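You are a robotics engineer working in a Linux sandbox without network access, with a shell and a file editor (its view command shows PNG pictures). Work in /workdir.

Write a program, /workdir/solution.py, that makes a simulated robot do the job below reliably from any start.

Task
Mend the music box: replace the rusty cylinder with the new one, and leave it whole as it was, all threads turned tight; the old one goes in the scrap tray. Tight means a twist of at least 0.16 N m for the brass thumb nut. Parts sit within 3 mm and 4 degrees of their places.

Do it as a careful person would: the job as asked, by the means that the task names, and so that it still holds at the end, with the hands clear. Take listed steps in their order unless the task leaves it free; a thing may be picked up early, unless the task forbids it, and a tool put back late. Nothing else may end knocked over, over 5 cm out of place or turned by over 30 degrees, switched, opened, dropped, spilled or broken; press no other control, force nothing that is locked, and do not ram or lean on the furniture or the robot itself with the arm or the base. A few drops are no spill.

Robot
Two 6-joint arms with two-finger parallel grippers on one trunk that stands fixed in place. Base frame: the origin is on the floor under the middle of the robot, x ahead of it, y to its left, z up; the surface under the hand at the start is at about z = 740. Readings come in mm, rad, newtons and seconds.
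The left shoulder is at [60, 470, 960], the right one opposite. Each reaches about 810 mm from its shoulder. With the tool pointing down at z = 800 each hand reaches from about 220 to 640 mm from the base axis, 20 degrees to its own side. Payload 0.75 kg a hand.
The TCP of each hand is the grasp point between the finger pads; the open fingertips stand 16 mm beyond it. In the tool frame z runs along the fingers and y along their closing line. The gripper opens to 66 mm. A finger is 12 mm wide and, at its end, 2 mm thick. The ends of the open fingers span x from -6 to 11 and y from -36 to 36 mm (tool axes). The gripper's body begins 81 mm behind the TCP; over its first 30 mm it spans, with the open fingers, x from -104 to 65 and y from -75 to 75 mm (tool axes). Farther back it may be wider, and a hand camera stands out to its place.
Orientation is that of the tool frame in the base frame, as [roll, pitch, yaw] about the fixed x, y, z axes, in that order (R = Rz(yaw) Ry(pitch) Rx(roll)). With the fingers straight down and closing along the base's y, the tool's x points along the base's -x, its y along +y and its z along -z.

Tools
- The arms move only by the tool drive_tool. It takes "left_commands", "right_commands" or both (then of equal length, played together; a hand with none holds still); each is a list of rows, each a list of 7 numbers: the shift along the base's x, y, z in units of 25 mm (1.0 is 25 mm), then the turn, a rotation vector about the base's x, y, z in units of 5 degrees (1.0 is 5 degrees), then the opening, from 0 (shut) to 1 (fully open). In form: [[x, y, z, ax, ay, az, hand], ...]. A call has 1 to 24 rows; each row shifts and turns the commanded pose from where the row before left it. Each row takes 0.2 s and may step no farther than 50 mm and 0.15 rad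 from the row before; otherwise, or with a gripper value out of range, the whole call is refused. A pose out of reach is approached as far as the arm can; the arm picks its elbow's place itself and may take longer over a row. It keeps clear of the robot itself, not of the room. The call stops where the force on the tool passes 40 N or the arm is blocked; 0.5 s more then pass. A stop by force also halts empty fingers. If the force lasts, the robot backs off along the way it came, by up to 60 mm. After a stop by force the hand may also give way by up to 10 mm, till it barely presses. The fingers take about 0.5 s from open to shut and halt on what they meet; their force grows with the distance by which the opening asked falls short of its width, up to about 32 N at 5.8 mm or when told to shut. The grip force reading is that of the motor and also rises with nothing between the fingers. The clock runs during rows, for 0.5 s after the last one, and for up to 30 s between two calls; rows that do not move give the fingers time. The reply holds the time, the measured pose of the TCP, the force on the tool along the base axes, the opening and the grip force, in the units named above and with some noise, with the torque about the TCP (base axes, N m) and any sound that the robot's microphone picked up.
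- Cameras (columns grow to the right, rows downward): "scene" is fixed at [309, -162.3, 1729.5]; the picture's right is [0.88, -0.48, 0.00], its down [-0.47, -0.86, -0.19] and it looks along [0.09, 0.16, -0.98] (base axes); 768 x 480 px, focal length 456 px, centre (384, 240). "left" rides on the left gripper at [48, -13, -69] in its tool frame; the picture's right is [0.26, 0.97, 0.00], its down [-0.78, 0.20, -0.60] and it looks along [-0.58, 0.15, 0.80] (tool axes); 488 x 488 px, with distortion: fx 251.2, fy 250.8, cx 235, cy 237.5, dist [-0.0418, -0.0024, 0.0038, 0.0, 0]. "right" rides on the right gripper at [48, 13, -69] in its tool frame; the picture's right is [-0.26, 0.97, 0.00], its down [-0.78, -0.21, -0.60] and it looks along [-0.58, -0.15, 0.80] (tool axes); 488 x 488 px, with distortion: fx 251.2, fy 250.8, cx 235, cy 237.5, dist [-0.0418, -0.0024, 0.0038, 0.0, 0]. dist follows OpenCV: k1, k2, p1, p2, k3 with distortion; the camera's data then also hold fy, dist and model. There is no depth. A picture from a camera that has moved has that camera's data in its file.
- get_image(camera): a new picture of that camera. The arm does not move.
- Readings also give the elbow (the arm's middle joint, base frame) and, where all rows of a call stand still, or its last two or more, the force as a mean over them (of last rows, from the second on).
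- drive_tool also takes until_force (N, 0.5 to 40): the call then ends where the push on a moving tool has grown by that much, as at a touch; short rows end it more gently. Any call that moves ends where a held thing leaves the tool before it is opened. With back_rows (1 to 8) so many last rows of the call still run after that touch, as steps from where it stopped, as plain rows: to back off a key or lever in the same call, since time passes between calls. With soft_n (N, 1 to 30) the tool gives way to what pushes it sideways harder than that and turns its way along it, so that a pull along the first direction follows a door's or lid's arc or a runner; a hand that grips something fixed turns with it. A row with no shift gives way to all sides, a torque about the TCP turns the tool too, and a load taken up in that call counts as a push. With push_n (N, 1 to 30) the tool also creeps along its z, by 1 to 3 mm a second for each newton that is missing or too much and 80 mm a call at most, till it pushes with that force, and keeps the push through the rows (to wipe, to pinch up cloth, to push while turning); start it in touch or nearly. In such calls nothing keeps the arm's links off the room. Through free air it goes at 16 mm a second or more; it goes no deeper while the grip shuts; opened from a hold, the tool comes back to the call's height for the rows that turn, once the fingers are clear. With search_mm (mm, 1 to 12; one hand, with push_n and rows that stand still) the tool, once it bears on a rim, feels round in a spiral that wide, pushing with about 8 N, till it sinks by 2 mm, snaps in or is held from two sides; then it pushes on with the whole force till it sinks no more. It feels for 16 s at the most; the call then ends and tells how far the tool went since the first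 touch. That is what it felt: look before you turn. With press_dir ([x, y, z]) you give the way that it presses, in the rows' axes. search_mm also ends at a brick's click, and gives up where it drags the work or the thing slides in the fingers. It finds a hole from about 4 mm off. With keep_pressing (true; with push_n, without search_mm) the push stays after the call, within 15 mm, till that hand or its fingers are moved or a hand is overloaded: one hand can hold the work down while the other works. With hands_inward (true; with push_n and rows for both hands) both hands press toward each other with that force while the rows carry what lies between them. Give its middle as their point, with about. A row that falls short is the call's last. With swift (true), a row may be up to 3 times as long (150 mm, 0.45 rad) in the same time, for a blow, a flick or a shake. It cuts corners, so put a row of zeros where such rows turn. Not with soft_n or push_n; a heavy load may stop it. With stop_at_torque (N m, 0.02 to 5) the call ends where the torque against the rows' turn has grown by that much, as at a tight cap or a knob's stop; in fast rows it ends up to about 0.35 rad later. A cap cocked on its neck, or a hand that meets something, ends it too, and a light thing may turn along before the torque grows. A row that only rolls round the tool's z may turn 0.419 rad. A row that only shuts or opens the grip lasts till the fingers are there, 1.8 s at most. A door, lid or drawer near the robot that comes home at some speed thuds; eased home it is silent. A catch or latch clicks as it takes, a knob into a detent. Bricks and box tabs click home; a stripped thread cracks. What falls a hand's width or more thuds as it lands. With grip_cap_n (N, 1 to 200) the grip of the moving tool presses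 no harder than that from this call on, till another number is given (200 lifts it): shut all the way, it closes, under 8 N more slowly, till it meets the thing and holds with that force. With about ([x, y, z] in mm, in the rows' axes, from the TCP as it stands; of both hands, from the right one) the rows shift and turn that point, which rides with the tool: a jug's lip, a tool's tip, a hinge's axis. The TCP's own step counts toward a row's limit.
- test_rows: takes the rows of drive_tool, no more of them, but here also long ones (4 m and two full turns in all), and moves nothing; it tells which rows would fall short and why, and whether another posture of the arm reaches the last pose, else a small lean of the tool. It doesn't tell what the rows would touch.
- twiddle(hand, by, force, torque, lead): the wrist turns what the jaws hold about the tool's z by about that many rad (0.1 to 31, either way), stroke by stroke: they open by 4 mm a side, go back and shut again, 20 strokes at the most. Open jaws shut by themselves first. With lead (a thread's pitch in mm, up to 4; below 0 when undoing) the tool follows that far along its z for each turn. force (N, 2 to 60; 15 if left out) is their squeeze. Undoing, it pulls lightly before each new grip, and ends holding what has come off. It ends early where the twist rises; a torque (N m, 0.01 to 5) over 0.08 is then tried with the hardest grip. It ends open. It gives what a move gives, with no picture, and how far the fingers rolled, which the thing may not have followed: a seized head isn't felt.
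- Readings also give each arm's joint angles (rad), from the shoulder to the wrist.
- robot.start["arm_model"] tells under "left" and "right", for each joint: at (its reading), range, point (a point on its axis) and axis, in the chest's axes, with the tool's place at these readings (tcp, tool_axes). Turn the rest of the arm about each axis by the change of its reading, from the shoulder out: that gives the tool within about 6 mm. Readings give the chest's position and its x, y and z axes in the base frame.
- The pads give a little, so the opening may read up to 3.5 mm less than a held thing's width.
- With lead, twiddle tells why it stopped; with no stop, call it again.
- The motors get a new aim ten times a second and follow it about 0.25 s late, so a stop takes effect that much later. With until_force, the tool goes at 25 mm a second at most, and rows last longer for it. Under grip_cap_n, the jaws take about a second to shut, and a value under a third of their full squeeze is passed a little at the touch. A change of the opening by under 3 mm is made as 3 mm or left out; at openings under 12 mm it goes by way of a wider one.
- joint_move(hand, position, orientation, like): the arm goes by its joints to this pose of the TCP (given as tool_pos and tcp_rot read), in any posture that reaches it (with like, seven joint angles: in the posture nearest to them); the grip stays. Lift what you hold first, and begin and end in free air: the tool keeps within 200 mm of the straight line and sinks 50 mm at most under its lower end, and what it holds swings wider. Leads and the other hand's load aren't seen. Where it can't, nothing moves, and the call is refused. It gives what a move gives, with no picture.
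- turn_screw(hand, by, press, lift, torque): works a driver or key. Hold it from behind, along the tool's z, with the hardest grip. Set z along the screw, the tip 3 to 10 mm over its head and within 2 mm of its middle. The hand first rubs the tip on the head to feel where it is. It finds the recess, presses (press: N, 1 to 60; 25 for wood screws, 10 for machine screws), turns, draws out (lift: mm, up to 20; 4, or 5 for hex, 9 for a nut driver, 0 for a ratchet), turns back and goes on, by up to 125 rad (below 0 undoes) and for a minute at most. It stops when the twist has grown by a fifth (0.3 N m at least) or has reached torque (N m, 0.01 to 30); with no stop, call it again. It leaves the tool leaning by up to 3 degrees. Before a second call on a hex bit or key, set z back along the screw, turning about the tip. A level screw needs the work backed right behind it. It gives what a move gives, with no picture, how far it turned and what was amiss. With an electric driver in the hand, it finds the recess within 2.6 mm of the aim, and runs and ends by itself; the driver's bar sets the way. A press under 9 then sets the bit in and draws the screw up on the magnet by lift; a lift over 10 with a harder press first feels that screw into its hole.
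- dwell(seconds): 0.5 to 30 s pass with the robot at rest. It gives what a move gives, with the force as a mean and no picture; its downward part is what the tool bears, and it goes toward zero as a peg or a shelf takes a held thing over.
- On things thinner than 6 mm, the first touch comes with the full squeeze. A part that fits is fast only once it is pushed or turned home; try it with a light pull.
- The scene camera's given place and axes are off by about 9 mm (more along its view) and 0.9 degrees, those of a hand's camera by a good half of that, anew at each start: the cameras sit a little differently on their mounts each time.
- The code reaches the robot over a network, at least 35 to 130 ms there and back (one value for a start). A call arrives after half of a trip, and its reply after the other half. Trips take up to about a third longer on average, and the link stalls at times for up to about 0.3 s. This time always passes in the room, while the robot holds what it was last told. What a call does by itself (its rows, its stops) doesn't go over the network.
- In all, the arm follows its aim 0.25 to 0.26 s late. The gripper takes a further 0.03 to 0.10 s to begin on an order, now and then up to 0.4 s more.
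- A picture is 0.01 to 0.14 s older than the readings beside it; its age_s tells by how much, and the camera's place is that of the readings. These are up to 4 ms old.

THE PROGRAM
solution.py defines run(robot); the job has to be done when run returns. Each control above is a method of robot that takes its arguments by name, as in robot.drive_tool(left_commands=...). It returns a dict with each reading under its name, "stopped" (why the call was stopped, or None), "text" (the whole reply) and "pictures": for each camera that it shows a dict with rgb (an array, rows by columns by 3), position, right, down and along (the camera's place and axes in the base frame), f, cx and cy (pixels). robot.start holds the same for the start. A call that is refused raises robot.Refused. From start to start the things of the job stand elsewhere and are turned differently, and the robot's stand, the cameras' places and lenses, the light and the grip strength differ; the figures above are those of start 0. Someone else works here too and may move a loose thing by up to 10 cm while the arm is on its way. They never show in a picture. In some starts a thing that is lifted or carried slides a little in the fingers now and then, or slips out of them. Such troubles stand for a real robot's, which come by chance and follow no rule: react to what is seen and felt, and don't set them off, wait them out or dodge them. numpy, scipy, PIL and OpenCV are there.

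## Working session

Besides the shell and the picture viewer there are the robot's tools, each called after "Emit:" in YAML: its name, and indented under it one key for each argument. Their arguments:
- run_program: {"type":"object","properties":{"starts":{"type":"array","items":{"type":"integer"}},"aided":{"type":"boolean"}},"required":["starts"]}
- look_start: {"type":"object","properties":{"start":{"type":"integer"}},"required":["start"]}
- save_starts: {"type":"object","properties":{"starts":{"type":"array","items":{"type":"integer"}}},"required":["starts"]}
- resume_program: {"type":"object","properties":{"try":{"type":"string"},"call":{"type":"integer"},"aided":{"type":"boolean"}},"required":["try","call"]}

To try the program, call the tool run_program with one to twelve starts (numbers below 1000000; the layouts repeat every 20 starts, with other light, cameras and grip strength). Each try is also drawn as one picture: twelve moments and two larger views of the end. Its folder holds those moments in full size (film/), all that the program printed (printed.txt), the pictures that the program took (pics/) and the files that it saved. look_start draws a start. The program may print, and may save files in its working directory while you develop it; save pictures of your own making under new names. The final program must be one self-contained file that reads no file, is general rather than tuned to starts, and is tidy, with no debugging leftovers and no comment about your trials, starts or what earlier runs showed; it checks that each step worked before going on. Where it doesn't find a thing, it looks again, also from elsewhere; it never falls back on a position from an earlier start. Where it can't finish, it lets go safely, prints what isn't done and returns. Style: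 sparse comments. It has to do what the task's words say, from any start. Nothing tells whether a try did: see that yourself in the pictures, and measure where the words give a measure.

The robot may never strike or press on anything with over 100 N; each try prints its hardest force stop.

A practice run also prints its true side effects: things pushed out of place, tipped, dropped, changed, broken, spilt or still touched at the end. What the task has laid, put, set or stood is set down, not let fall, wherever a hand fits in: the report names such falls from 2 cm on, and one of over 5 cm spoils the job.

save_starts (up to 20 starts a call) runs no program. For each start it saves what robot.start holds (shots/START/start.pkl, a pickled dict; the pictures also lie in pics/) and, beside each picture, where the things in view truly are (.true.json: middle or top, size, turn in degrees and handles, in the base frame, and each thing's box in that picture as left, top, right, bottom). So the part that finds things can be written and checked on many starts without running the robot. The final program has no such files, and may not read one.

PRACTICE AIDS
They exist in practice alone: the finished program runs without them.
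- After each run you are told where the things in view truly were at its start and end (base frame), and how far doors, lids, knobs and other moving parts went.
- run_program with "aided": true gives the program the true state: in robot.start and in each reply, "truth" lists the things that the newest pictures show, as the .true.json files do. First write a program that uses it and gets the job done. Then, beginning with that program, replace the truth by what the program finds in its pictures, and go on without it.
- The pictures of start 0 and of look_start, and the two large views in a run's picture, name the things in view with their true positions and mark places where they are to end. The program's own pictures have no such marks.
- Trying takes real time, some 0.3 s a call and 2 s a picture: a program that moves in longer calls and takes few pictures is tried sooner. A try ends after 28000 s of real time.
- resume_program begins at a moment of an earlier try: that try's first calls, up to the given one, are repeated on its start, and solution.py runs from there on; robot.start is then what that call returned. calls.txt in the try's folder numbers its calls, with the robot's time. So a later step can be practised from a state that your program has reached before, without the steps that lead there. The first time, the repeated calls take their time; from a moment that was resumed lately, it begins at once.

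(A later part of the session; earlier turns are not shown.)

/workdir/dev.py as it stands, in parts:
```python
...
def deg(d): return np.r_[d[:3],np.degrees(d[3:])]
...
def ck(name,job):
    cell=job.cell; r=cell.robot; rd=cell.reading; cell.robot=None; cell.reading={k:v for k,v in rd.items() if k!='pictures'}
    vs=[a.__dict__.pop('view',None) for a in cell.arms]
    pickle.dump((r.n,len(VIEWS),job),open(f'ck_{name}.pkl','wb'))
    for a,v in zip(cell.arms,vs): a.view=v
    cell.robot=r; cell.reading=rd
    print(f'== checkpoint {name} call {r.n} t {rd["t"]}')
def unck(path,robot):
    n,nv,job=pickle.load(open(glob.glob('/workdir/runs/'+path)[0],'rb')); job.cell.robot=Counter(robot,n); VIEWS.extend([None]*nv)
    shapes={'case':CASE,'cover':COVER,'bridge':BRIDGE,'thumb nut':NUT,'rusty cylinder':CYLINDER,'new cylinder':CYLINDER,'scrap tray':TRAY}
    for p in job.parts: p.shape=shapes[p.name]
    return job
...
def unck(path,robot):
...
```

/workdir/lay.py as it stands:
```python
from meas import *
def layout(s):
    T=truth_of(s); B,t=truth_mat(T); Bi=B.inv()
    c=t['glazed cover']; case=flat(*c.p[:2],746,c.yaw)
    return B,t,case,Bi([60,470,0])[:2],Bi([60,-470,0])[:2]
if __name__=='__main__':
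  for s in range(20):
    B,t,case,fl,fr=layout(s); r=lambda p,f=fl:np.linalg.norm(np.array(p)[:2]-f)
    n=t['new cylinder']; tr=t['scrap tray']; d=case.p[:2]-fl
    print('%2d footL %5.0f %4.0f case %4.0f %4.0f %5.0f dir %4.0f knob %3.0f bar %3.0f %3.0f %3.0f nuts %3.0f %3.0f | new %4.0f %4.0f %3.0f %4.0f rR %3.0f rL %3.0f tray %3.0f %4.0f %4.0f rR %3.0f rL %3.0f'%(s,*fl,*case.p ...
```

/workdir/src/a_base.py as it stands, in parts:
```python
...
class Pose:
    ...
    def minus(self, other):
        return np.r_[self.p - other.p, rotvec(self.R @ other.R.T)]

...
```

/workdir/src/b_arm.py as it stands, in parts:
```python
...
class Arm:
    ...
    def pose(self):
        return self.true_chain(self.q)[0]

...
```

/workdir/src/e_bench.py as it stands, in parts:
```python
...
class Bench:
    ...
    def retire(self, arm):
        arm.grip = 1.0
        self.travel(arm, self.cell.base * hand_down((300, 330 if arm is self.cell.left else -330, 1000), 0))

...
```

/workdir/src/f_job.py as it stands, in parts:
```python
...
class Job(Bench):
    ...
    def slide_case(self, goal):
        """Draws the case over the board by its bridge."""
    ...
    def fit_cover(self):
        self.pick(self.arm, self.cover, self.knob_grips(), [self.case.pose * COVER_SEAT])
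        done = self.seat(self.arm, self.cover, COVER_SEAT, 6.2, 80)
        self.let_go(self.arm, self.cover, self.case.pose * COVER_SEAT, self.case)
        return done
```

```bash
cd /workdir; cat src/e_bench.py
```

```text
class Slipped(Exception):
    """A held part has left the fingers."""


class Part:
    """A loose thing. It lies by itself or rides with a carrier: a hand or another part."""

    def __init__(self, name, shape, level, play, period, width=0.0, opening=FULL_OPEN):
        self.name, self.shape, self.level, self.play, self.period = name, shape, level, play, period
        self.width, self.opening = width, opening
        self.carrier = self.local = None

    @property
    def pose(self):
        return self.carrier.pose * self.local if self.carrier else self.local

    def set(self, pose, carrier=None):
        self.carrier, self.local = carrier, carrier.pose.inv() * pose if carrier else pose

    def spread(self, size):
        lever = np.abs(self.shape.skin[:, 0]).max()
        return np.r_[size, size, self.play, size / lever if self.period else 0]


def backed(pose, distance):
    return pose * Pose((0, 0, -distance))


class Bench:
    """What is known of the things on the board, and how the hands get about among them."""

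    def __init__(self, robot):
        self.cell = Cell(robot)
        self.case = Part('case', CASE, 0, (0, 0, 0), 2 * np.pi)
        self.cover = Part('cover', COVER, 0, (0, 0, 0), np.pi, 19.4, 46)
        self.bridge = Part('bridge', BRIDGE, 0, (0, 0, 0), np.pi, 11.4, 30)
        self.nuts = [Part('thumb nut', NUT, 0, (0, 0, 0), 0, 24.8, 36) for _ in NUT_SEATS]
        self.old = Part('rusty cylinder', CYLINDER, 14.3, (4, 0, 0.03), 2 * np.pi, 25.4, 38)
        self.new = Part('new cylinder', CYLINDER, 14.3, (4, 0, 0.03), 2 * np.pi, 24.5, 38)
        self.tray = Part('scrap tray', TRAY, 0, (0, 0, 0), np.pi)
        self.parts = [self.case, self.cover, self.bridge, *self.nuts, self.old, self.new, self.tray]
        self.overviews = []

    def things(self, *without):
        fixed = [(FITTINGS, Pose()), (BACKDROP, Pose()), (TRUNK, self.cell.base)]
        return fixed + [(p.shape, p.pose) for p in self.parts if p.local and p not in without]

    def group(self, part):
        """The part with all that moves along with it."""
        root = self.case if part.carrier is self.case else part
        return [p for p in self.parts if root in (p, p.carrier)]

    def held(self, arm):
        return next((p for p in self.parts if p.carrier is arm), None)

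    def fit(self, part, views, guess, spread, axes=None):
        shift = guess * part.pose.inv() if part.local else Pose()
        along = self.group(part) if part in (self.case, self.cover) else []
        things = [(p.shape, shift * p.pose if p in along else p.pose) for p in self.parts if p.local and p is not part]
        things.append((FITTINGS, Pose()))
        return Fit(views, part.shape, guess, spread, things, guess.R if axes is None else axes)

    def search(self, part, views, centre, radius):
        """The best match for a part that lies on the board within radius of centre."""
        on_case = part is self.cover and (part.carrier is self.case or not part.local)
        level = part.level + on_case * COVER_SEAT.p[2]
        rest = Pose((0, 0, ground(centre) + level))
        guesses = scan(views, part.shape, rest, centre[:2] - radius, centre[:2] + radius, part.period or 0.1)
        guesses = [guess.raised(ground(guess.p) - ground(centre)) for guess in guesses]
        if part.period > np.pi:
            guesses += [guess * flat(0, 0, 0, np.pi) for guess in guesses[:2]]
        others = self.things(*self.group(part))[3:]
        fits = [self.fit(part, views, guess, part.spread(5)) for guess in guesses]
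        fits = [f for f in fits if clearance([(part.shape, f.pose)], others) > -6]
        return max(fits, key=lambda f: f.share * min(f.count / 100, 1), default=None)

    def accept(self, part, fit, least=0.36):
        if fit is None or fit.share < least or fit.count < 40:
            return False
        pose = fit.pose
        if part.local and part.period == np.pi and abs(wrap(pose.yaw - part.pose.yaw)) > np.pi / 2:
            pose = pose * flat(0, 0, 0, np.pi)
        if part.carrier is self.case:
            under = pose * part.local.inv()
            self.case.set(flat(*under.p[:2], self.case.pose.p[2], under.yaw))
        part.set(pose, part.carrier)
        return True

    def look_at(self, arm, point, distance, turn=0.0):
        """Takes a picture in which the point lies clear of the fingers."""
        heading = arm.bearing(point) + turn
        for lean in (-0.1, 0.1, 0.3, 0.5, 0.7):
            tool = hand_down((0, 0, 0), heading, lean)
            tool.p = point - distance * unit(tool.R @ (-0.33, 0, 1)) - tool(arm.mount().p)
            tool.p[2] = max(tool.p[2], 900)
            if arm.stretch(tool) < 570 and arm.joints_for(tool) is not None:
                arm.grip = 1.0
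                self.travel(arm, tool)
                return [arm.look()]
        return []

    def find(self, arm, part, centre, radius, views=()):
        """Searches the given pictures for a part, then looks for it from one place after another."""
        views = list(views)
        if views and self.accept(part, self.search(part, views, centre, radius), 0.42):
            return
        for dx, dy, turn in ((0, 0, 0), (30, -70, 0.4), (30, 70, -0.4), (-80, 0, 0), (0, -170, 0), (0, 170, 0)):
            views = views[-2:] + self.look_at(arm, centre + (dx, dy, 0), 280, turn)
            if views and self.accept(part, self.search(part, views, centre, radius + np.hypot(dx, dy)), 0.4):
                return
        raise Failed(f'the {part.name} is not to be found')

    def track(self, arm, part, size=4.0):
        """Looks at a resting part, or at the case it sits in. Tells how far it is from where it was thought to be."""
        part = part if part is self.cover else part.carrier or part
        view, before = arm.look(), part.pose
        fit = self.fit(part, [view], before, part.spread(size))
        if fit.share < 0.45:
            wide = self.fit(part, [view], before, part.spread(14))
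            fit = wide if wide.share > fit.share + 0.04 else fit
        if fit.share < 0.42:
            far = self.search(part, [view], before.p, 120)
            fit = far if far and far.count > 60 and far.share > fit.share + 0.06 else fit
        if not self.accept(part, fit, 0.3):
            self.find(arm, part, before.p, 130)
            return np.inf
        return np.abs(part.pose(part.shape.skin) - before(part.shape.skin)).max()

    def feel(self, arm):
        part = self.held(arm)
        if part and arm.opening < part.width - 5:
            part.set(part.pose)
            raise Slipped(part)

    def inspect(self, arm, view):
        """Finds how the held part sits in the fingers."""
        self.feel(arm)
        part = self.held(arm)
        k = float(bool(part.period))
        spreads = [(2, 0.5, 2, 0.015 * k, 0.04 * k, 0.015 * k), (8, 1, 7, 0.03 * k, 0.3, 0.015 * k)]
        fit = self.fit(part, [view], part.pose, spreads[0], view.tool.R)
        if fit.share < 0.45:
            wide = self.fit(part, [view], part.pose, spreads[1], view.tool.R)
            fit = wide if wide.share > fit.share + 0.04 else fit
        if fit.share > 0.25:
            part.set(fit.pose, arm)

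    def route(self, arm, stops, q, movers):
        """The least gap on straight ways from joints q through these poses."""
        things, least = self.things(self.held(arm)), 40.0
        for stop in stops:
            a, goal = arm.true_chain(q)[0], arm.joints_for(stop)
            n = int(max(np.linalg.norm(stop.p - a.p) / 15, np.abs(goal - q).max() / 0.12)) + 2
            for t in np.linspace(0, 1, n):
                tool = Pose(a.p + t * (stop.p - a.p), arm.true_chain(q + t * (goal - q))[0].R)
                least = min(least, clearance([(shape, tool * at) for shape, at in movers], things, 20))
            q = goal
        return least

    def travel(self, arm, goal):
        """Goes to a pose by the lowest way that keeps the hand and its load clear of everything."""
        if arm.joints_for(goal) is None:
            raise Failed(f'the {arm.name} hand cannot reach its work')
        part, start = self.held(arm), arm.pose
        movers = [(hand_shape(round(max(arm.opening, arm.grip * FULL_OPEN))), Pose())]
        movers += [(part.shape, part.local)] if part else []
        stops = [goal]
        if self.route(arm, stops, arm.q, movers) < 12:
            for level in np.arange(max(start.p[2], goal.p[2]), 1050, 12):
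                stops = [self.above(arm, start, level), self.above(arm, goal, level), goal]
                if self.route(arm, stops[1:2], arm.joints_for(stops[0]), movers) > 14:
                    break
        for stop in stops:
            if np.abs(stop.minus(arm.pose) / [3, 3, 3, 0.02, 0.02, 0.02]).max() > 1:
                stopped = arm.move(stop, step=20.0 if part else 30.0)
                self.feel(arm)
                if stopped:
                    raise Failed(f'the {arm.name} hand was stopped on its way: {stopped}')

    def above(self, arm, pose, level):
        """The pose lifted to a level, and drawn in as far as the arm's reach asks."""
        pose = pose.raised(level - pose.p[2])
        for _ in range(40):
            if arm.stretch(pose) < 594 and arm.joints_for(pose) is not None:
                return pose
            pose = pose.moved(np.r_[unit(arm.foot - pose.p[:2]) * (4 if arm.stretch(pose) > 400 else -4), 0])
        raise Failed(f'the {arm.name} hand finds no way')

    def retire(self, arm):
        arm.grip = 1.0
        self.travel(arm, self.cell.base * hand_down((300, 330 if arm is self.cell.left else -330, 1000), 0))

    def effort(self, arm, part, tool, opening, rise=50):
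        """What speaks against a hand pose at a part: a stretched arm, or other things close to the hand."""
        q = arm.joints_for(tool)
        if q is None or arm.stretch(tool.raised(rise)) > 597:
            return np.inf
        gap = clearance([(hand_shape(round(opening)), tool)], self.things(part))
        return (max(arm.stretch(tool) - 540, 0) / 25) ** 2 + max(6 - gap, 0) ** 2 / 6 + max(abs(q[5]) - 2.7, 0) * 10

    def choose(self, arm, part, grips, then=()):
        """The best of the grips (cost, tool pose in the part's axes), here and at the poses to come."""
        costs = [cost + sum(self.effort(arm, part, pose * grip, part.opening) for pose in (part.pose, *then))
                 for cost, grip in grips]
        if min(costs) > 100:
            raise Failed(f'the {arm.name} hand cannot get at the {part.name}')
        return grips[int(np.argmin(costs))][1]

    def reach_for(self, arm, part, grips, then=()):
        """Puts the open fingers round a part, looking again on the way."""
        for _ in range(6):
            grip = self.choose(arm, part, grips, then)
            arm.grip = 1.0
            self.travel(arm, self.within_reach(arm, part.pose * grip, 60))
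            if self.track(arm, part) > 10:
                continue
            arm.grip = part.opening / FULL_OPEN
            arm.move(backed(part.pose * grip, 26), step=12.0)
            if self.track(arm, part, 2.0) > 5:
                continue
            if self.approach(arm, part.pose * grip, 13.0):
                return grip
            arm.move(backed(part.pose * grip, 30))
        raise Failed(f'the {arm.name} hand does not get round the {part.name}')

    def within_reach(self, arm, tool, distance):
        return self.above(arm, backed(tool, distance), backed(tool, distance).p[2])

    def close(self, arm, part):
        arm.set_grip(0)
        if abs(arm.opening - part.width) > 3:
            arm.rest()
        return abs(arm.opening - part.width) < 3

    def let_go(self, arm, part, pose=None, carrier=None):
        part.set(pose or part.pose, carrier)
        arm.set_grip(part.opening)
        arm.move(self.within_reach(arm, arm.pose, 35), step=12.0)

    def pick(self, arm, part, grips, then=(), rise=25):
        for _ in range(4):
            self.reach_for(arm, part, grips, then)
            if self.close(arm, part):
                part.set(part.pose, arm)
                self.inspect(arm, arm.look())
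                return self.lift(arm, rise)
            self.let_go(arm, part, carrier=part.carrier)
        raise Failed(f'the fingers do not close on the {part.name}')

    def lift(self, arm, rise):
        start = arm.pose
        for height, step in ((min(rise, 16), 3.0), (rise, 12.0)):
            if start.p[2] + height > arm.pose.p[2] + 4:
                stopped = arm.move(start.raised(height), step=step)
                self.feel(arm)
                if stopped:
                    raise Failed(f'the {self.held(arm).name} does not come free: {stopped}')

    def creep(self, arm, goal, way=-UP, push=3.5, steered=1.0, beyond=4.0):
        """Goes on to a pose in short steps, till something holds the hand back by push. Tells how far is left."""
        friction, force, left = [0.0], 0.0, (goal.p - arm.pose.p) @ way
        for _ in range(60):
            if force > push or left < -beyond:
                break
            e = goal.minus(arm.pose) - np.r_[left * way, 0, 0, 0]
            step = 0.6 * e * (np.abs(e) > [0.3, 0.3, 0.3, 0.009, 0.009, 0.003]) * (left > steered and force < 2.5)
            stopped = arm.nudge(step + np.r_[np.clip(left / 3, 1.2, 2.5) * way, 0, 0, 0])
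            self.feel(arm)
            left, before = (goal.p - arm.pose.p) @ way, left
            if stopped:
                return left
            force = -arm.force @ way - max(np.median(friction[-5:]), 0)
            if before - left > 0.8 and force < push + 3:
                friction.append(-arm.force @ way)
                force = 0.0
        if force > 2:
            arm.nudge(np.r_[(1 - force) / 2.2 * way, 0, 0, 0])
        return left

    def approach(self, arm, goal, distance=9.0):
        """Brings the open fingers the last way to a pose; tells whether nothing was in their way."""
        return (arm.move(backed(goal, distance), step=4.0) is None
                and self.creep(arm, goal, goal.R[:, 2], 6.0, 0.0, -0.9) < 1.5)

    def bare(self, points):
        """Whether the first pictures show plain table at these points."""
        seen = plain = 0
        for view in self.overviews:
            uv = view.project(points)
            colour, shown = view.sample(uv), view.sees(uv)
            seen += shown.sum()
            plain += (shown & (colour[:, 0] > 1.15 * colour[:, 2]) & (colour[:, 1] > colour[:, 2])).sum()
        return seen > len(points) / 2 and plain > 0.93 * seen

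    def free_spot(self, part, near, turns, holds, keep_free=()):
        """A roomy place near a point where the part can lie, and where each (arm, grips) can get at it."""
        things, skin = self.things(part) + list(keep_free), part.shape.skin
        taken = np.vstack([pose(shape.skin) for shape, pose in things])
        taken = cKDTree(taken[taken[:, 2] < MAT_Z + part.level + skin[:, 2].max() + 12, :2])
        outline = skin[::len(skin) // 40]
        ranked = []
        for x, y, turn in itertools.product(range(-170, 171, 12), range(-400, 600, 12), turns):
            if all(230 < np.hypot(*(arm.foot - (x, y))) < 570 for arm, _ in holds):
                spot = flat(x, y, ground((x, y)) + part.level, part.pose.yaw + turn)
                out = off_mat(spot(outline))
                if out.max() < -10 or (part is self.cover and out.min() > 12):
                    room = min(taken.query(spot(outline)[:, :2], distance_upper_bound=40)[0].min(),
                               np.abs(out).min() + 18)
                    cost = np.hypot(*(near[:2] - (x, y))) + 30 * abs(turn) + 0.3 * max(40 - room, 0) ** 2
                    ranked += [(cost, spot)] if room > 8 else []
        best = (np.inf, None)
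        for cost, spot in sorted(ranked, key=lambda item: item[0]):
            if cost < best[0] and clearance([(part.shape, spot)], things) > 6 and (
                    off_mat(spot.p) < 0 or self.bare(spot(outline * (1.1, 1.1, 0)))):
                for arm, grips in holds:
                    cost += 40 * min(self.effort(arm, part, spot * grip, part.opening + 14) for grip in grips)
                best = min(best, (cost, spot), key=lambda item: item[0])
        if best[1] is None:
            raise Failed(f'there is no room to put the {part.name} down')
        return best[1]

    def put(self, arm, part, spot):
        """Sets the held part down and lets go."""
        self.travel(arm, spot.raised(25) * part.local.inv())
        self.inspect(arm, arm.look())
        arm.move(spot.raised(9) * part.local.inv(), step=4.0)
        self.creep(arm, spot * part.local.inv())
        self.let_go(arm, part, flat(*part.pose.p[:2], spot.p[2], part.pose.yaw))
        arm.grip = 1.0
        arm.move(self.within_reach(arm, arm.pose, 25))
        self.track(arm, part)

    def seat(self, arm, part, seat, entry, clear, rest=0.0):
        """Lowers the held part onto its seat in the case. It enters at height entry and comes to rest at height rest."""
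        def goal(height):
            return (self.case.pose * seat).raised(height) * part.local.inv()

        def check(size):
            view = arm.look()
            self.inspect(arm, view)
            return self.accept(self.case, self.fit(self.case, [view], self.case.pose, self.case.spread(size)), 0.3)

        self.travel(arm, goal(clear))
        check(4.0)
        for attempt in range(5):
            arm.move(goal(entry + 13), step=5.0)
            check(2.0)
            left = self.creep(arm, goal(rest), push=7.0, steered=entry - rest + 0.6)
            check(1.0)
            if left < 1.0:
                return True
            arm.move(goal(entry + 22), step=4.0)
        return False
```

```bash
cd /workdir; cat src/f_job.py; cat dev.py; cat solution.py; cat dry.py
```

```text
CYLINDER_BED = CYLINDER_SEAT * Pose(R=rot([-0.56, 0, 0]))
NUT_GRIP = (0, 0, 29.5)
STROKE = 5.3
LIFT = 11.5
TWIST_WANTED, TWIST_ENOUGH = 0.22, 0.185


def cylinder_grips(shifts=(0, -10, 10, -20, 20)):
    return [(abs(x) / 10, hand_down((2 + x, 0, 11), heading)) for x in shifts for heading in (0, np.pi)]


def bridge_grips(leans):
    return [(5 * abs(lean), Pose((0, 0, 19.5)) * backed(hand_down((0, 0, 0), heading, lean), 9.0))
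            for heading in (0, np.pi) for lean in leans]


class Job(Bench):
    def survey(self):
        left, right = self.cell.arms
        self.overviews = self.cell.locate()
        self.find(right, self.tray, np.array([0, -230, MAT_Z]), 220)
        self.find(right, self.new, np.array([0, -230, MAT_Z]), 220, [right.view])
        self.retire(right)
        self.find(left, self.cover, np.array([20, 100, MAT_Z + 100]), 200)
        views = self.look_at(left, self.cover.pose((0, 0, 60)), 200)
        self.accept(self.cover, self.fit(self.cover, views, self.cover.pose, self.cover.spread(5)))
        under = self.cover.pose * COVER_SEAT.inv()
        fits = [self.fit(self.case, views, flat(*under.p[:2], MAT_Z, under.yaw + turn), self.case.spread(1.5))
                for turn in (0, np.pi)]
        self.case.set(max(fits, key=lambda f: f.share).pose)
        for part, seat in zip((self.cover, self.bridge, self.old, *self.nuts),
                              (COVER_SEAT, BRIDGE_SEAT, CYLINDER_BED, *NUT_SEATS)):
            part.set(self.case.pose * seat, self.case)
        self.arm, self.helper = left, right

    def plan(self):
        """Chooses where the case is to stand for the work. Drawn straight across its length, it would tip."""
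        self.home = self.stand = self.case.pose
        self.way = [(CASE, self.home)]
        tools = [seat * hand_down(NUT_GRIP, 0) for seat in NUT_SEATS] + [CYLINDER_BED * cylinder_grips()[0][1]]
        things = self.things(*self.group(self.case), self.cover)
        corners = np.array(list(itertools.product((-119, 143), (-60, 60), [0])))
        room = min(12, clearance(self.way, things) - 0.5)
        inward = unit(np.r_[self.arm.foot - self.home.p[:2], 0])

        def cost(shift):
            stretch = max(self.arm.stretch(self.home.moved(shift) * tool) for tool in tools)
            askew = max(abs(unit(shift) @ self.home.R[:, 1]) - 0.72, 0) + max(0.72 - unit(shift) @ inward, 0)
            return (max(stretch - 550, 0) / 4) ** 2 + np.linalg.norm(shift) * 0.5 + (40 + 1000 * askew) * shift.any()

        for shift in sorted(np.array(list(itertools.product(range(-200, 41, 8), range(-40, 241, 8), [0]))), key=cost):
            way = [(CASE, self.home.moved(shift * t)) for t in np.linspace(1, 0, 7)]
            if not shift.any() or off_mat(way[0][1](corners)).max() < 0 and clearance(way, things) > room:
                self.stand, self.way = way[0][1], way
                return

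    def relay_spot(self, part):
        """A place for a cylinder that both hands reach."""
        holds = [(arm, [grip for _, grip in cylinder_grips([0])]) for arm in self.cell.arms]
        near = (self.arm.foot + self.helper.foot) / 2 + (200, 0)
        return self.free_spot(part, near, np.pi / 8 * np.arange(-3, 5), holds)

    def knob_grips(self):
        out = self.arm.bearing(self.case.pose.p) - self.case.pose.yaw
        return [(6 * lean + abs(turn), Pose((0, 0, 87.7)) * backed(hand_down((0, 0, 0), out + turn, lean), 3.3))
                for lean in (0, 0.12, 0.24, 0.36, 0.48) for turn in (0, -0.5, 0.5)]

    def park(self, part, near, keep_free=()):
        """Puts a part aside, out of the way of the work to come."""
        at_cylinder = self.stand * CYLINDER_BED * cylinder_grips()[0][1]
        keep_free = [*keep_free, (hand_shape(50), at_cylinder)]
        turns = 0.4 * np.arange(-4, 5) if part.period else [0]
        self.put(self.arm, part, self.free_spot(part, near, turns, [(self.arm, [part.local.inv()])], keep_free))

    def take_cover_off(self):
        self.pick(self.arm, self.cover, self.knob_grips(), rise=80)
        self.park(self.cover, np.array([20, MAT_CENTRE[1] + MAT_HALF[1] + 70]), self.way)

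    def slide_case(self, goal):
        """Draws the case over the board by its bridge."""
        arm, case = self.arm, self.case
        for _ in range(3):
            if np.linalg.norm(goal.p - case.pose.p) < 10:
                return
            self.reach_for(arm, self.bridge, bridge_grips((0, 0.15, -0.15, 0.3, -0.3, 0.45, -0.45)), [goal * BRIDGE_SEAT])
            if self.close(arm, self.bridge):
                self.draw(goal)
                arm.relax()
            self.let_go(arm, self.bridge, carrier=case)
            arm.grip = 1.0
            arm.move(self.within_reach(arm, arm.pose, 25))
            self.track(arm, case)
        if np.linalg.norm(goal.p - case.pose.p) > 20:
            raise Failed('the case does not slide')

    def draw(self, goal):
        """The hand bears half the weight, so that the board stays put, and leads sideways, where the arm is soft."""
        arm, case, level = self.arm, self.case, self.arm.pose.p[2]
        way = unit(goal.p - case.pose.p)
        for _ in range(90):
            before, left = arm.pose, goal.p - case.pose.p
            out = unit(np.r_[before.p[:2] - arm.foot, 0])
            axes = np.array([out, np.cross(UP, out), UP]).T
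            if left @ out * np.sign(way @ out) < 1.0:
                return
            aim, pull = unit(left + 8 * way) @ axes, -arm.force @ axes
            lead = (6.5 * aim + LIFT * UP - pull) * (0, 2.2, 0.2)
            lead[2] = min(lead[2], level + 3.5 - before.p[2])
            step = aim * min(np.linalg.norm(left), 8) * (abs(lead[1]) < 7 and lead[2] < 1.2)
            turn = np.clip(0.3 * wrap(goal.yaw - case.pose.yaw), -0.012, 0.012) * step.any()
            stopped = arm.nudge(np.r_[axes @ (step + lead), 0, 0, turn * (abs(arm.get('torque')[2]) < 0.2)])
            moved = (arm.pose.p - before.p) * (1, 1, 0)
            print('   draw', left @ axes, 'pull', pull, 'cmd', step + lead, 'moved', moved @ axes, 'z %.1f op %.1f' % (arm.pose.p[2], arm.opening))
            if stopped or abs(arm.opening - self.bridge.width) > 1.3:
                return
            if np.linalg.norm(moved) > 1:
                view = arm.snap()
                shift = self.cell.follow_board(arm, view, moved)
                if off_mat(self.cover.pose.p) > 0:
                    self.cover.set(shift * self.cover.pose)
                case.set(shift * case.pose.moved(moved))
                if not self.accept(case, self.fit(case, [arm.look(view)], case.pose, case.spread(4)), 0.3):
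                    return

    def wrist_at(self, point, angle):
        """The upright tool at a point, turned so that the last joint stands at this angle."""
        tool = hand_down(point, self.arm.bearing(point))
        q = self.arm.joints_for(tool)
        if q is None:
            raise Failed('a thumb nut is out of reach')
        return hand_down(point, self.arm.bearing(point) + angle - q[5])

    def nut_height(self, nut, seat):
        """Looks how far a nut on its stud stands above its seat."""
        view = self.arm.look()
        self.accept(self.case, self.fit(self.case, [view], self.case.pose, self.case.spread(1.5)), 0.3)
        fit = self.fit(nut, [view], nut.pose, (0.5, 0.5, 2.0, 0, 0, 0))
        height = fit.pose.p[2] - (self.case.pose * seat).p[2]
        nut.local = seat.raised(height)
        return height

    def regrip(self, nut, seat, angle):
        """Lets go of a nut on its stud, winds the wrist back and takes it again."""
        arm = self.arm
        arm.set_grip(nut.opening)
        arm.roll(angle - arm.q[5])
        height = self.nut_height(nut, seat)
        tool = self.wrist_at(nut.pose(NUT_GRIP), angle)
        if np.linalg.norm((tool.p - arm.pose.p) / [1.3, 1.3, 2.0]) > 1:
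            arm.move(tool.raised(15), step=8.0)
            self.approach(arm, tool)
        if not self.close(arm, nut):
            raise Failed('the fingers do not close on a thumb nut')
        return height

    def comes_off(self):
        """Tries the held nut with a light pull."""
        arm, start = self.arm, self.arm.pose
        arm.move(start.raised(1.5))
        for _ in range(8):
            if arm.force[2] < -7.5:
                break
            if arm.pose.p[2] > start.p[2] + 4:
                return True
            arm.nudge(np.r_[1.5 * UP, 0, 0, 0])
        arm.relax()
        return False

    def unscrew(self, nut, seat):
        arm = self.arm
        self.reach_for(arm, nut, [(0, nut.pose.inv() * self.wrist_at(nut.pose(NUT_GRIP), -STROKE / 2))])
        for stroke in range(14):
            height = self.regrip(nut, seat, -STROKE / 2)
            arm.roll(STROKE)
            nut.local = seat.raised(min(height + STROKE / 2 / np.pi, 6.5))
            grip = arm.pose.inv() * nut.pose
            if height > 5.4 and self.comes_off():
                nut.set(arm.pose * grip, arm)
                self.lift(arm, 20)
                return self.park(nut, nut.pose.p + (0, 140, 0))
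        raise Failed('a thumb nut does not come off')

    def take_bridge_off(self):
        self.pick(self.arm, self.bridge, bridge_grips([0]), rise=30)
        self.park(self.bridge, self.bridge.pose.p + (0, 140, 0))

    def scrap_old(self):
        self.pick(self.arm, self.old, cylinder_grips([0]), rise=40)
        self.put(self.arm, self.old, self.relay_spot(self.old))
        self.retire(self.arm)
        self.pick(self.helper, self.old, cylinder_grips())
        beds = [self.tray.pose * flat(x, y, 18.3, yaw) for x in (0, -15, 15) for y in (0, -12, 12) for yaw in (0, np.pi)]
        bed = min(beds, key=lambda b: self.effort(self.helper, self.old, b * self.old.local.inv(), 38)
                  + np.linalg.norm(b.p[:2] - self.tray.pose.p[:2]) / 10 + 0.1 * abs(wrap(b.yaw - self.old.pose.yaw)))
        self.put(self.helper, self.old, bed)

    def fetch_new(self):
        self.pick(self.helper, self.new, cylinder_grips())
        self.put(self.helper, self.new, self.relay_spot(self.new))
        self.retire(self.helper)

    def fit_new(self):
        self.pick(self.arm, self.new, cylinder_grips([0]), [self.case.pose * CYLINDER_BED])
        done = self.seat(self.arm, self.new, CYLINDER_BED, 19, 45)
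        self.let_go(self.arm, self.new, self.case.pose * CYLINDER_BED, self.case)
        return done

    def fit_bridge(self):
        self.pick(self.arm, self.bridge, bridge_grips([0]), [self.case.pose * BRIDGE_SEAT])
        done = self.seat(self.arm, self.bridge, BRIDGE_SEAT, 13, 30)
        self.let_go(self.arm, self.bridge, self.case.pose * BRIDGE_SEAT, self.case)
        return done

    def start_nut(self, nut, seat):
        """Sets a nut on its stud and gives it a first turn, till it holds against a light pull."""
        arm = self.arm
        self.pick(arm, nut, [(0, nut.pose.inv() * self.wrist_at(nut.pose(NUT_GRIP), STROKE / 2))])
        for _ in range(4):
            tool = self.wrist_at((self.case.pose * seat)(NUT_GRIP), STROKE / 2)
            if self.seat(arm, nut, seat * flat(0, 0, 0, (tool * nut.local).yaw - self.case.pose.yaw), 8, 30, 6.5):
                arm.nudge(np.r_[-1.5 * UP, 0, 0, 0])
                arm.roll(-STROKE, stop_at_torque=0.12)
                self.feel(arm)
                if not self.comes_off():
                    return nut.set(self.case.pose * seat.raised(5.7), self.case)
                self.lift(arm, 20)
        raise Failed('a thumb nut does not take on its thread')

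    def twist(self):
        readings = [self.arm.get('torque')[2]]
        for _ in range(2):
            self.arm.rest(1)
            readings.append(self.arm.get('torque')[2])
        return np.mean(readings)

    def tighten(self, idle):
        """Turns the held nut on in small steps till it is tight or the pads slip. Tells the twist reached."""
        arm, twists = self.arm, [0.0]
        start = arm.pose
        for _ in range(20):
            arm.roll(-0.05)
            twists.append(self.twist() - idle)
            if np.mean(twists[-2:]) > TWIST_WANTED or np.linalg.norm((arm.pose.p - start.p)[:2]) > 2.0:
                break
        print('twists', np.round(twists, 3), 'idle', idle, 'grip', arm.get('finger_force'))
        return np.convolve(twists, [0.5, 0.5], 'valid').max()

    def screw_on(self, nut, seat):
        arm, idle, home = self.arm, [0.03], False
        self.start_nut(nut, seat)
        for _ in range(18):
            height = self.regrip(nut, seat, STROKE / 2)
            print('height', height)
            if home and height < 0.9:
                if self.tighten(max(np.median(idle), 0.02)) > TWIST_ENOUGH:
                    return self.let_go(arm, nut, carrier=self.case)
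                continue
            start = arm.q[5]
            home = bool(arm.roll(-STROKE, 0.4 if height > 1.6 else 0.13, stop_at_torque=0.08))
            nut.local = seat.raised(max(height - (start - arm.q[5]) / 2 / np.pi, 0))
            if height > 1.6 and not home:
                idle.append(self.twist())
        raise Failed('a thumb nut does not turn tight')

    def fit_cover(self):
        self.pick(self.arm, self.cover, self.knob_grips(), [self.case.pose * COVER_SEAT])
        done = self.seat(self.arm, self.cover, COVER_SEAT, 6.2, 80)
        self.let_go(self.arm, self.cover, self.case.pose * COVER_SEAT, self.case)
        return done
# development loader: executes src/*.py in one namespace
import glob,os,pickle,numpy as np
np.set_printoptions(precision=2,suppress=True,linewidth=200)
for _f in sorted(glob.glob('/workdir/src/*.py')):
    exec(compile(open(_f).read(),_f,'exec'),globals())
VIEWS=[]
_look=Arm.look
def _dlook(self,view=None):
    v=_look(self,view); v.tag=''; v.hand=self.name; VIEWS.append(v)
    d={k:x for k,x in v.__dict__.items() if k not in ('smooth','light','free')}
    os.makedirs('views',exist_ok=True); pickle.dump(d,open('views/%03d.pkl'%(len(VIEWS)-1),'wb'))
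    return v
Arm.look=_dlook
def loadview(f):
    v=View.__new__(View); v.__dict__.update(pickle.load(open(f,'rb')))
    v.smooth=cv2.GaussianBlur(v.rgb.astype(np.float32),(0,0),0.8); v.light=cv2.GaussianBlur(v.smooth.mean(2),(0,0),6)+20; v.free=np.ones(v.rgb.shape[:2],bool); v.mask_fingers(); return v
def deg(d): return np.r_[d[:3],np.degrees(d[3:])]
def truth_mat(truth):
    b=[x for x in truth if 'board' in x['name']][0]
    B=flat(*b['centre'][:2],0,np.radians(b['yaw']+90))*Pose((0,-10,0))
    out={}
    for x in truth:
        if 'centre' in x: out.setdefault(x['name'],B.inv()*flat(*x['centre'],np.radians(x['yaw'])))
    return B,out
def save(a,path):
    cv2.imwrite(path,np.ascontiguousarray(a[...,::-1]))

def overlay(v,items,scale=2,crop=None,gamma=0.7):
    im=cv2.resize((255*(v.rgb/255.)**gamma).astype(np.uint8),None,fx=scale,fy=scale,interpolation=cv2.INTER_CUBIC)
    allp=[]
    for i,(sh,po) in enumerate(items):
        s=Sighting(v,sh,po,items[:i]+items[i+1:],1)
        for u in (s.uv+0.5)*scale-0.5:
            cv2.circle(im,(int(round(u[0]*16)),int(round(u[1]*16))),12,[(0,255,0),(255,0,255),(0,255,255),(255,0,0)][i%4],-1,cv2.LINE_AA,4)
    if crop is not None:
        c=(v.project(crop[0])*scale).astype(int); h=crop[1]
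        im=cv2.copyMakeBorder(im,h,h,h,h,0); c=np.clip(c,0,int(488*scale)); im=im[c[1]:c[1]+2*h,c[0]:c[0]+2*h]
    return im
def sheet(ims,cols,path='/workdir/v/o1.png'):
    ims=list(ims)+[np.zeros_like(ims[0])]*(-len(ims)%cols)
    save(np.vstack([np.hstack(ims[i:i+cols]) for i in range(0,len(ims),cols)]),path)
class Counter:
    def __init__(s,robot,n=0): s._r=robot; s.n=n; s.start=robot.start; s.Refused=robot.Refused; s.log=[]
    def __getattr__(s,k):
        f=getattr(s._r,k)
        def g(**a):
            s.n+=1; r=f(**a)
            if 'truth' in r: s.truth=r['truth']
            return r
        return g
def checkpoint(name,cell,*state):
    r=cell.robot; rd=cell.reading; cell.robot=None; cell.reading={k:v for k,v in rd.items() if k!='pictures'}
    pickle.dump((r.n,len(VIEWS),cell,state),open(f'ck_{name}.pkl','wb')); cell.robot=r; cell.reading=rd
    print(f'== checkpoint {name} call {r.n} t {rd["t"]}')
def restore(path,robot):
    n,nv,cell,state=pickle.load(open('/workdir/runs/'+path,'rb')); cell.robot=Counter(robot,n); VIEWS.extend([None]*nv)
    return (cell,)+state

# ---- logging hooks
LOG=[]
def _wrap(cls,name,post=None,pre=None):
    f=getattr(cls,name)
    def g(self,*a,**k):
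        if pre: pre(self,*a,**k)
        r=f(self,*a,**k)
        if post: post(self,r,*a,**k)
        return r
    setattr(cls,name,g)
def _fitlog(self,r,part,views,guess,spread,axes=None):
    d=deg(r.pose.minus(guess))
    print('   fit v%d %-8s s%.1f share %.2f n %3d d %5.1f %5.1f %5.1f | %5.1f %5.1f %5.1f'%(len(VIEWS)-1,part.name[:8],spread[0],r.share,r.count,*d))
_wrap(Bench,'fit',_fitlog)
def _calllog(self,r,method,**k):
    p=self.pose; F=r[self.name+'_force']; T=r[self.name+'_torque']
    rows=k.get(self.name+'_commands',[])
    print('  c%d t%.0f %s n%d p %6.1f %6.1f %6.1f tilt %.1f q5 %5.2f op %.1f F %5.1f %5.1f %5.1f Tz %5.2f %s'%(self.cell.robot.n,r['t'],self.name[0],len(rows),*p.p,180-np.degrees(p.tilt),self.q[5],self.opening,*F,T[2],r['stopped'] or ''))
_wrap(Arm,'call',_calllog)
for _n in ('travel','reach_for','pick','put','seat','creep','find','let_go','lift'):
    _wrap(Bench,_n,pre=lambda self,arm,*a,_n=_n,**k: print(' >',_n,arm.name[0],*[getattr(x,'name',None) or (np.round(x.p,1) if isinstance(x,Pose) else '') for x in a]))
_wrap(Bench,'creep',post=lambda s,r,*a,**k: print(' < creep left %.1f'%r))
_wrap(Arm,'look',post=lambda s,v,*a,**k: print('  look v%d grid %d %.2f'%(len(VIEWS)-1,*v.stat[:2]),deg(v.stat[2])))
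def ck(name,job):
    cell=job.cell; r=cell.robot; rd=cell.reading; cell.robot=None; cell.reading={k:v for k,v in rd.items() if k!='pictures'}
    vs=[a.__dict__.pop('view',None) for a in cell.arms]
    pickle.dump((r.n,len(VIEWS),job),open(f'ck_{name}.pkl','wb'))
    for a,v in zip(cell.arms,vs): a.view=v
    cell.robot=r; cell.reading=rd
    print(f'== checkpoint {name} call {r.n} t {rd["t"]}')
def unck(path,robot):
    n,nv,job=pickle.load(open(glob.glob('/workdir/runs/'+path)[0],'rb')); job.cell.robot=Counter(robot,n); VIEWS.extend([None]*nv)
    shapes={'case':CASE,'cover':COVER,'bridge':BRIDGE,'thumb nut':NUT,'rusty cylinder':CYLINDER,'new cylinder':CYLINDER,'scrap tray':TRAY}
    for p in job.parts: p.shape=shapes[p.name]
    return job
_unck=unck
def unck(path,robot):
    job=_unck(path,robot)
    class Stub: 
        def __init__(s,r): pass
    import unittest.mock as m
    with m.patch.dict(globals(),{'Cell':Stub}): fresh=Bench(None)
    for p,f in zip(job.parts,fresh.parts): p.level,p.play,p.width,p.opening=f.level,f.play,f.width,f.opening
    return job
import sys; sys.path.insert(0,'/workdir')
from dev import *
def run(robot):
    j=unck('024*/ck_on1.pkl',robot); a=j.arm
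    c0=j.case.pose
    for g in (c0*Pose((55,75,0)),c0,j.home,c0):
        j.slide_case(g); print('=====',deg(j.case.pose.minus(g)),j.cell.base.p)
"""kinematic dry run of the planning on all layouts"""
import sys,io,contextlib,time
import dev
from lay import *
class R:
    def __init__(s,st): s.start=st; s.n=0
def fake_follow(self,path,loaded=False,**k):
    for P in path:
        self.q=self.solve(P,self.q+DROOP,self.chain)-DROOP; TR.append((self.name,self.pose.p))
    return None
def fake_steer(self,goal,**k):
    a=self.pose; self.q=goal.copy(); TR.append((self.name,a.p,self.pose.p)); return None
Arm.steer=fake_steer; Arm.relax=lambda s:None; Arm.settle=lambda s,p,*a,**k: s.move(p)
def fake_roll(s,a,**k): s.q[5]+=a
Arm.roll=fake_roll
def fake_grip(s,w,**k): s.grip=w/66
Arm.set_grip=fake_grip; Arm.rest=lambda s,*a,**k:None
Arm.opening=property(lambda s:s.grip*66 if s.grip else 25.)
Arm.look=lambda s,*a:None
Bench.track=lambda s,*a,**k:0; Bench.inspect=lambda s,*a:None; Bench.feel=lambda s,*a:None
def fake_close(s,arm,part): arm.grip=0; return True
Bench.close=fake_close
def fake_creep(s,arm,goal,*a,**k): arm.move(goal); return 0
Bench.creep=fake_creep
Bench.fit=lambda s,*a,**k:None; Bench.bare=lambda s,*a:True
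Job.nut_height=lambda s,*a:6.
def setup(s,jit=None):
    B,t,case,fl,fr=layout(s); st=pickle.load(open(f'/workdir/shots/{s}/start.pkl','rb'))
    j=Job(R(st)); j.cell.base=B.inv()
    j.arm,j.helper=j.cell.arms
    n=t['new cylinder']; tr=t['scrap tray']; tr=flat(*tr.p[:2],746,tr.yaw)
    if jit: case,n,tr=jit(j,case,n,tr)
    j.case.set(case); j.home=case; j.new.set(n); j.tray.set(tr)
    for part, seat in zip((j.cover, j.bridge, j.old, *j.nuts),(COVER_SEAT, BRIDGE_SEAT, CYLINDER_BED, *NUT_SEATS)): part.set(case * seat, j.case)
    return j
def draw(j,im,col,parts=None):
    px=lambda P:np.round(np.c_[(640-P[:,1])*.34,(250-P[:,0])*.34]).astype(np.int32)
    for sh,po in parts:
        if sh is FITTINGS:
            for q in px(sh.skin): im[q[1],q[0]]=col
        else: cv2.polylines(im,[cv2.convexHull(px(po(sh.skin)))],True,col)
    return px
TR=[]
def one(s,jit=None):
    j=setup(s,jit); TR.clear(); im=np.zeros((170,370,3),np.uint8); msg='ok'; t0=time.time()
    px=draw(j,im,(110,110,110),j.things()); cv2.polylines(im,[px(np.array([[-180,-420],[180,-420],[180,440],[-180,440]]))],True,(60,60,255))
    def snap(col,*ps): draw(j,im,col,[(p.shape,p.pose) for p in ps])
    try:
        with contextlib.redirect_stdout(io.StringIO()):
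            j.retire(j.helper); j.plan(); None
            j.take_cover_off(); snap((255,120,0),j.cover)
            j.slide_case(j.stand); snap((255,255,255),j.case)
            for nut,seat in zip(j.nuts,NUT_SEATS): j.unscrew(nut,seat); snap((255,255,0),nut)
            j.take_bridge_off(); snap((0,255,255),j.bridge)
            j.scrap_old(); snap((255,0,0),j.old)
            j.fetch_new(); snap((255,255,0),j.new)
            j.fit_new(); j.fit_bridge()
            if hasattr(j,'screw_on'):
                Job.run_down=lambda s,nut,seat:s.let_go(s.arm,nut,s.case.pose*seat,s.case)
                for nut,seat in zip(j.nuts,NUT_SEATS): j.screw_on(nut,seat)
                j.slide_case(j.home); j.fit_cover(); j.retire(j.arm)
    except Failed as e: msg=str(e)
    cv2.putText(im,f'{s} {msg}',(2,10),0,.35,(255,255,0))
    print(s,msg,'shift',getattr(j,'stand',j.home).p[:2]-j.home.p[:2],'%.0fs'%(time.time()-t0),flush=True)
    return im
if __name__=='__main__':
    S=[int(a) for a in sys.argv[1:]] or range(20)
    sheet([one(s) for s in S],4)
```

```bash
cd /workdir; cat > solution.py <<'E'
import sys; sys.path.insert(0,'/workdir')
from dev import *
def run(robot):
    j=unck('024*/ck_on1.pkl',robot); a=j.arm
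    j.slide_case(j.home); print('=====',deg(j.case.pose.minus(j.home)),j.cell.base.p); ck('back',j)
    print('cover done',j.fit_cover()); ck('cover',j)
    j.retire(a)
E
ls runs; cat show.py; tail -3 runs/024*/calls.txt
```

```text
002_start0
003_start0
004_start0
004_start1
004_start11
004_start17
004_start2
004_start9
005_start2
006_start5
007_start5
008_start5
009_start5
010_start5
011_start0
011_start3
012_start100
012_start101
012_start102
012_start103
012_start104
012_start105
012_start106
012_start107
012_start108
012_start109
013_start118
014_start118
015_start118
016_start118
017_start118
018_start118
019_start118
020_start118
021_start118
022_start118
023_start118
024_start118
025_start118
026_start118
027_start118
import sys
from dev import *
run=sys.argv[1]; fs=sorted(glob.glob(f'/workdir/runs/{run}*/views/*.pkl'))
idx=[int(a) for a in sys.argv[4:]]
if idx: fs=[f for f in fs if int(f[-7:-4]) in idx] if min(idx)>=0 else fs[idx[0]:]
cols=int(sys.argv[2]); sc=float(sys.argv[3]); ims=[]
for f in fs:
    v=loadview(f); im=cv2.resize((255*(v.rgb/255.)**.75).astype(np.uint8),None,fx=sc,fy=sc,interpolation=cv2.INTER_CUBIC if sc>1 else cv2.INTER_AREA)
    cv2.putText(im,f'{f[-7:-4]} {v.tag} {v.hand[0]}',(2,12),0,.45,(255,255,0)); ims.append(im)
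sheet(ims,cols)
802 1005.4 s get_image
803 1011.5 s drive_tool
804 1011.5 s get_image
```

Emit:
resume_program:
  try: "024_start118"
  call: 764
  aided: true

```text
start 118: the program ran to its end; ended at 1046 s after 96 calls; force stops 0; side effects: none; picture: runs/028_start118/film.png
truly, at the start (base frame, mm): walnut music box case middle [474.0, 114.0, 788.0], turned -132.0 degrees; new cylinder middle [372.0, -260.0, 767.0], turned -90.0 degrees; steel bridge middle [489.0, 113.0, 830.0], turned -132.0 degrees; glazed cover middle [481.0, 121.0, 832.0], turned -132.0 degrees; brass thumb nut middle [544.0, 175.0, 836.0], turned -132.0 degrees; brass thumb nut middle [435.0, 52.0, 836.0], turned -132.0 degrees; rusty cylinder middle [489.0, 114.0, 815.0], turned -132.0 degrees; scrap tray top [531.0, -241.0, 750.0], turned -118.0 degrees; blue craft board middle [451.0, -20.0, 755.0], turned -90.0 degrees; scrap tray middle [531.0, -241.0, 759.0], turned -118.0 degrees; music box leaflet middle [769.0, 45.0, 873.0], turned -95.0 degrees
truly, at the end (base frame, mm): walnut music box case middle [474.0, 114.0, 788.0], turned -132.0 degrees; new cylinder middle [490.0, 115.0, 815.0], turned -132.0 degrees; steel bridge middle [489.0, 113.0, 830.0], turned -132.0 degrees; glazed cover middle [481.0, 122.0, 832.0], turned -133.0 degrees; brass thumb nut middle [545.0, 175.0, 836.0], turned 101.0 degrees; brass thumb nut middle [434.0, 53.0, 836.0], turned 92.0 degrees; rusty cylinder middle [527.0, -244.0, 765.0], turned -119.0 degrees; scrap tray top [530.0, -241.0, 750.0], turned -118.0 degrees; scrap tray middle [530.0, -241.0, 759.0], turned -118.0 degrees; blue craft board middle [450.0, -20.0, 755.0], turned -90.0 degrees
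.3  151.2  952.0 tilt 0.2 q5 -0.10 op 20.9 F  -6.0   4.7  -3.8 Tz -0.03 
  look v127 grid 1088 0.99 [ 0.41  0.39 -0.35 -0.06  0.1   0.01]
   fit v127 cover    s2.0 share 0.63 n 194 d  -0.0  -0.3  -2.4 |  -0.3   0.1  -2.8
   fit v127 case     s4.0 share 0.55 n 243 d   0.4   0.1   0.0 |   0.0   0.0  -0.0
  c843 t1031 l n14 p   31.1  151.9  893.4 tilt 0.2 q5 -0.04 op 20.9 F   0.8  -0.4  -0.3 Tz -0.02 
  look v128 grid 563 0.98 [ 0.51 -0.3   0.38  0.13  0.19 -0.01]
   fit v128 cover    s2.0 share 0.64 n 193 d  -0.0   0.0  -0.0 |   0.0   0.0  -0.0
   fit v128 case     s2.0 share 0.39 n 287 d  -0.2  -0.2   0.0 |   0.0   0.0   0.1
 > creep l [ 31.6 151.4 876.7]
  c845 t1032 l n1 p   31.7  151.1  892.0 tilt 0.3 q5 -0.03 op 20.9 F   0.8   0.3  -1.3 Tz  0.01 
  c846 t1033 l n1 p   31.8  151.1  889.5 tilt 0.3 q5 -0.03 op 20.9 F   0.9   0.6  -1.2 Tz  0.00 
  c847 t1033 l n1 p   31.3  151.0  887.0 tilt 0.3 q5 -0.03 op 20.9 F   0.7  -0.6  -1.3 Tz -0.01 
  c848 t1034 l n1 p   31.4  151.4  883.6 tilt 0.5 q5 -0.04 op 20.9 F   0.5  -0.6  -0.4 Tz  0.00 
  c849 t1035 l n1 p   31.4  151.4  881.1 tilt 0.3 q5 -0.04 op 20.9 F  -0.5   0.2   0.1 Tz  0.01 
  c850 t1036 l n1 p   31.3  151.2  879.8 tilt 0.4 q5 -0.04 op 20.9 F   0.2  -1.4  -0.6 Tz  0.01 
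  c851 t1036 l n1 p   31.5  151.0  878.9 tilt 0.5 q5 -0.04 op 20.9 F   0.4  -0.2  -0.3 Tz  0.01 
  c852 t1037 l n1 p   31.3  151.4  877.0 tilt 0.3 q5 -0.04 op 20.9 F  -1.1   1.8  -1.3 Tz  0.03 
  c853 t1038 l n1 p   31.7  151.2  876.8 tilt 0.4 q5 -0.04 op 20.9 F  -0.8  -0.6   1.8 Tz  0.01 
  c854 t1039 l n1 p   31.8  151.2  876.7 tilt 0.4 q5 -0.04 op 20.9 F  -1.1   0.6   2.5 Tz -0.01 
  c855 t1040 l n1 p   31.9  151.3  876.6 tilt 0.4 q5 -0.04 op 20.9 F   1.1   0.1   9.0 Tz -0.01 
  c856 t1040 l n1 p   31.9  151.3  876.6 tilt 0.4 q5 -0.04 op 20.9 F  -1.7   0.4   4.2 Tz  0.08 
 < creep left -0.0
  look v129 grid 491 0.93 [-0.27 -0.88 -0.4   0.25 -0.02 -0.01]
   fit v129 cover    s2.0 share 0.65 n 192 d  -0.4   0.2   0.0 |   0.1   0.3  -0.1
   fit v129 case     s1.0 share 0.38 n 236 d  -0.2   0.2   0.0 |   0.0   0.0  -0.1
 > let_go l cover [ 30.9 152.  785. ] case
  c858 t1042 l n1 p   30.7  152.7  876.8 tilt 0.4 q5 -0.04 op 45.9 F  -3.6   3.1   0.1 Tz  0.02 
  c859 t1043 l n5 p   33.6  149.5  910.9 tilt 0.7 q5 -0.04 op 45.9 F  -0.8   0.4  -1.9 Tz -0.01 
cover done True
== checkpoint cover call 859 t 1043.3
 > travel l [-147.   355.2 1000. ]
  c860 t1046 l n12 p -145.0  356.2 1010.4 tilt 1.4 q5  0.44 op 65.9 F   3.0  -0.9   0.7 Tz -0.03
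```

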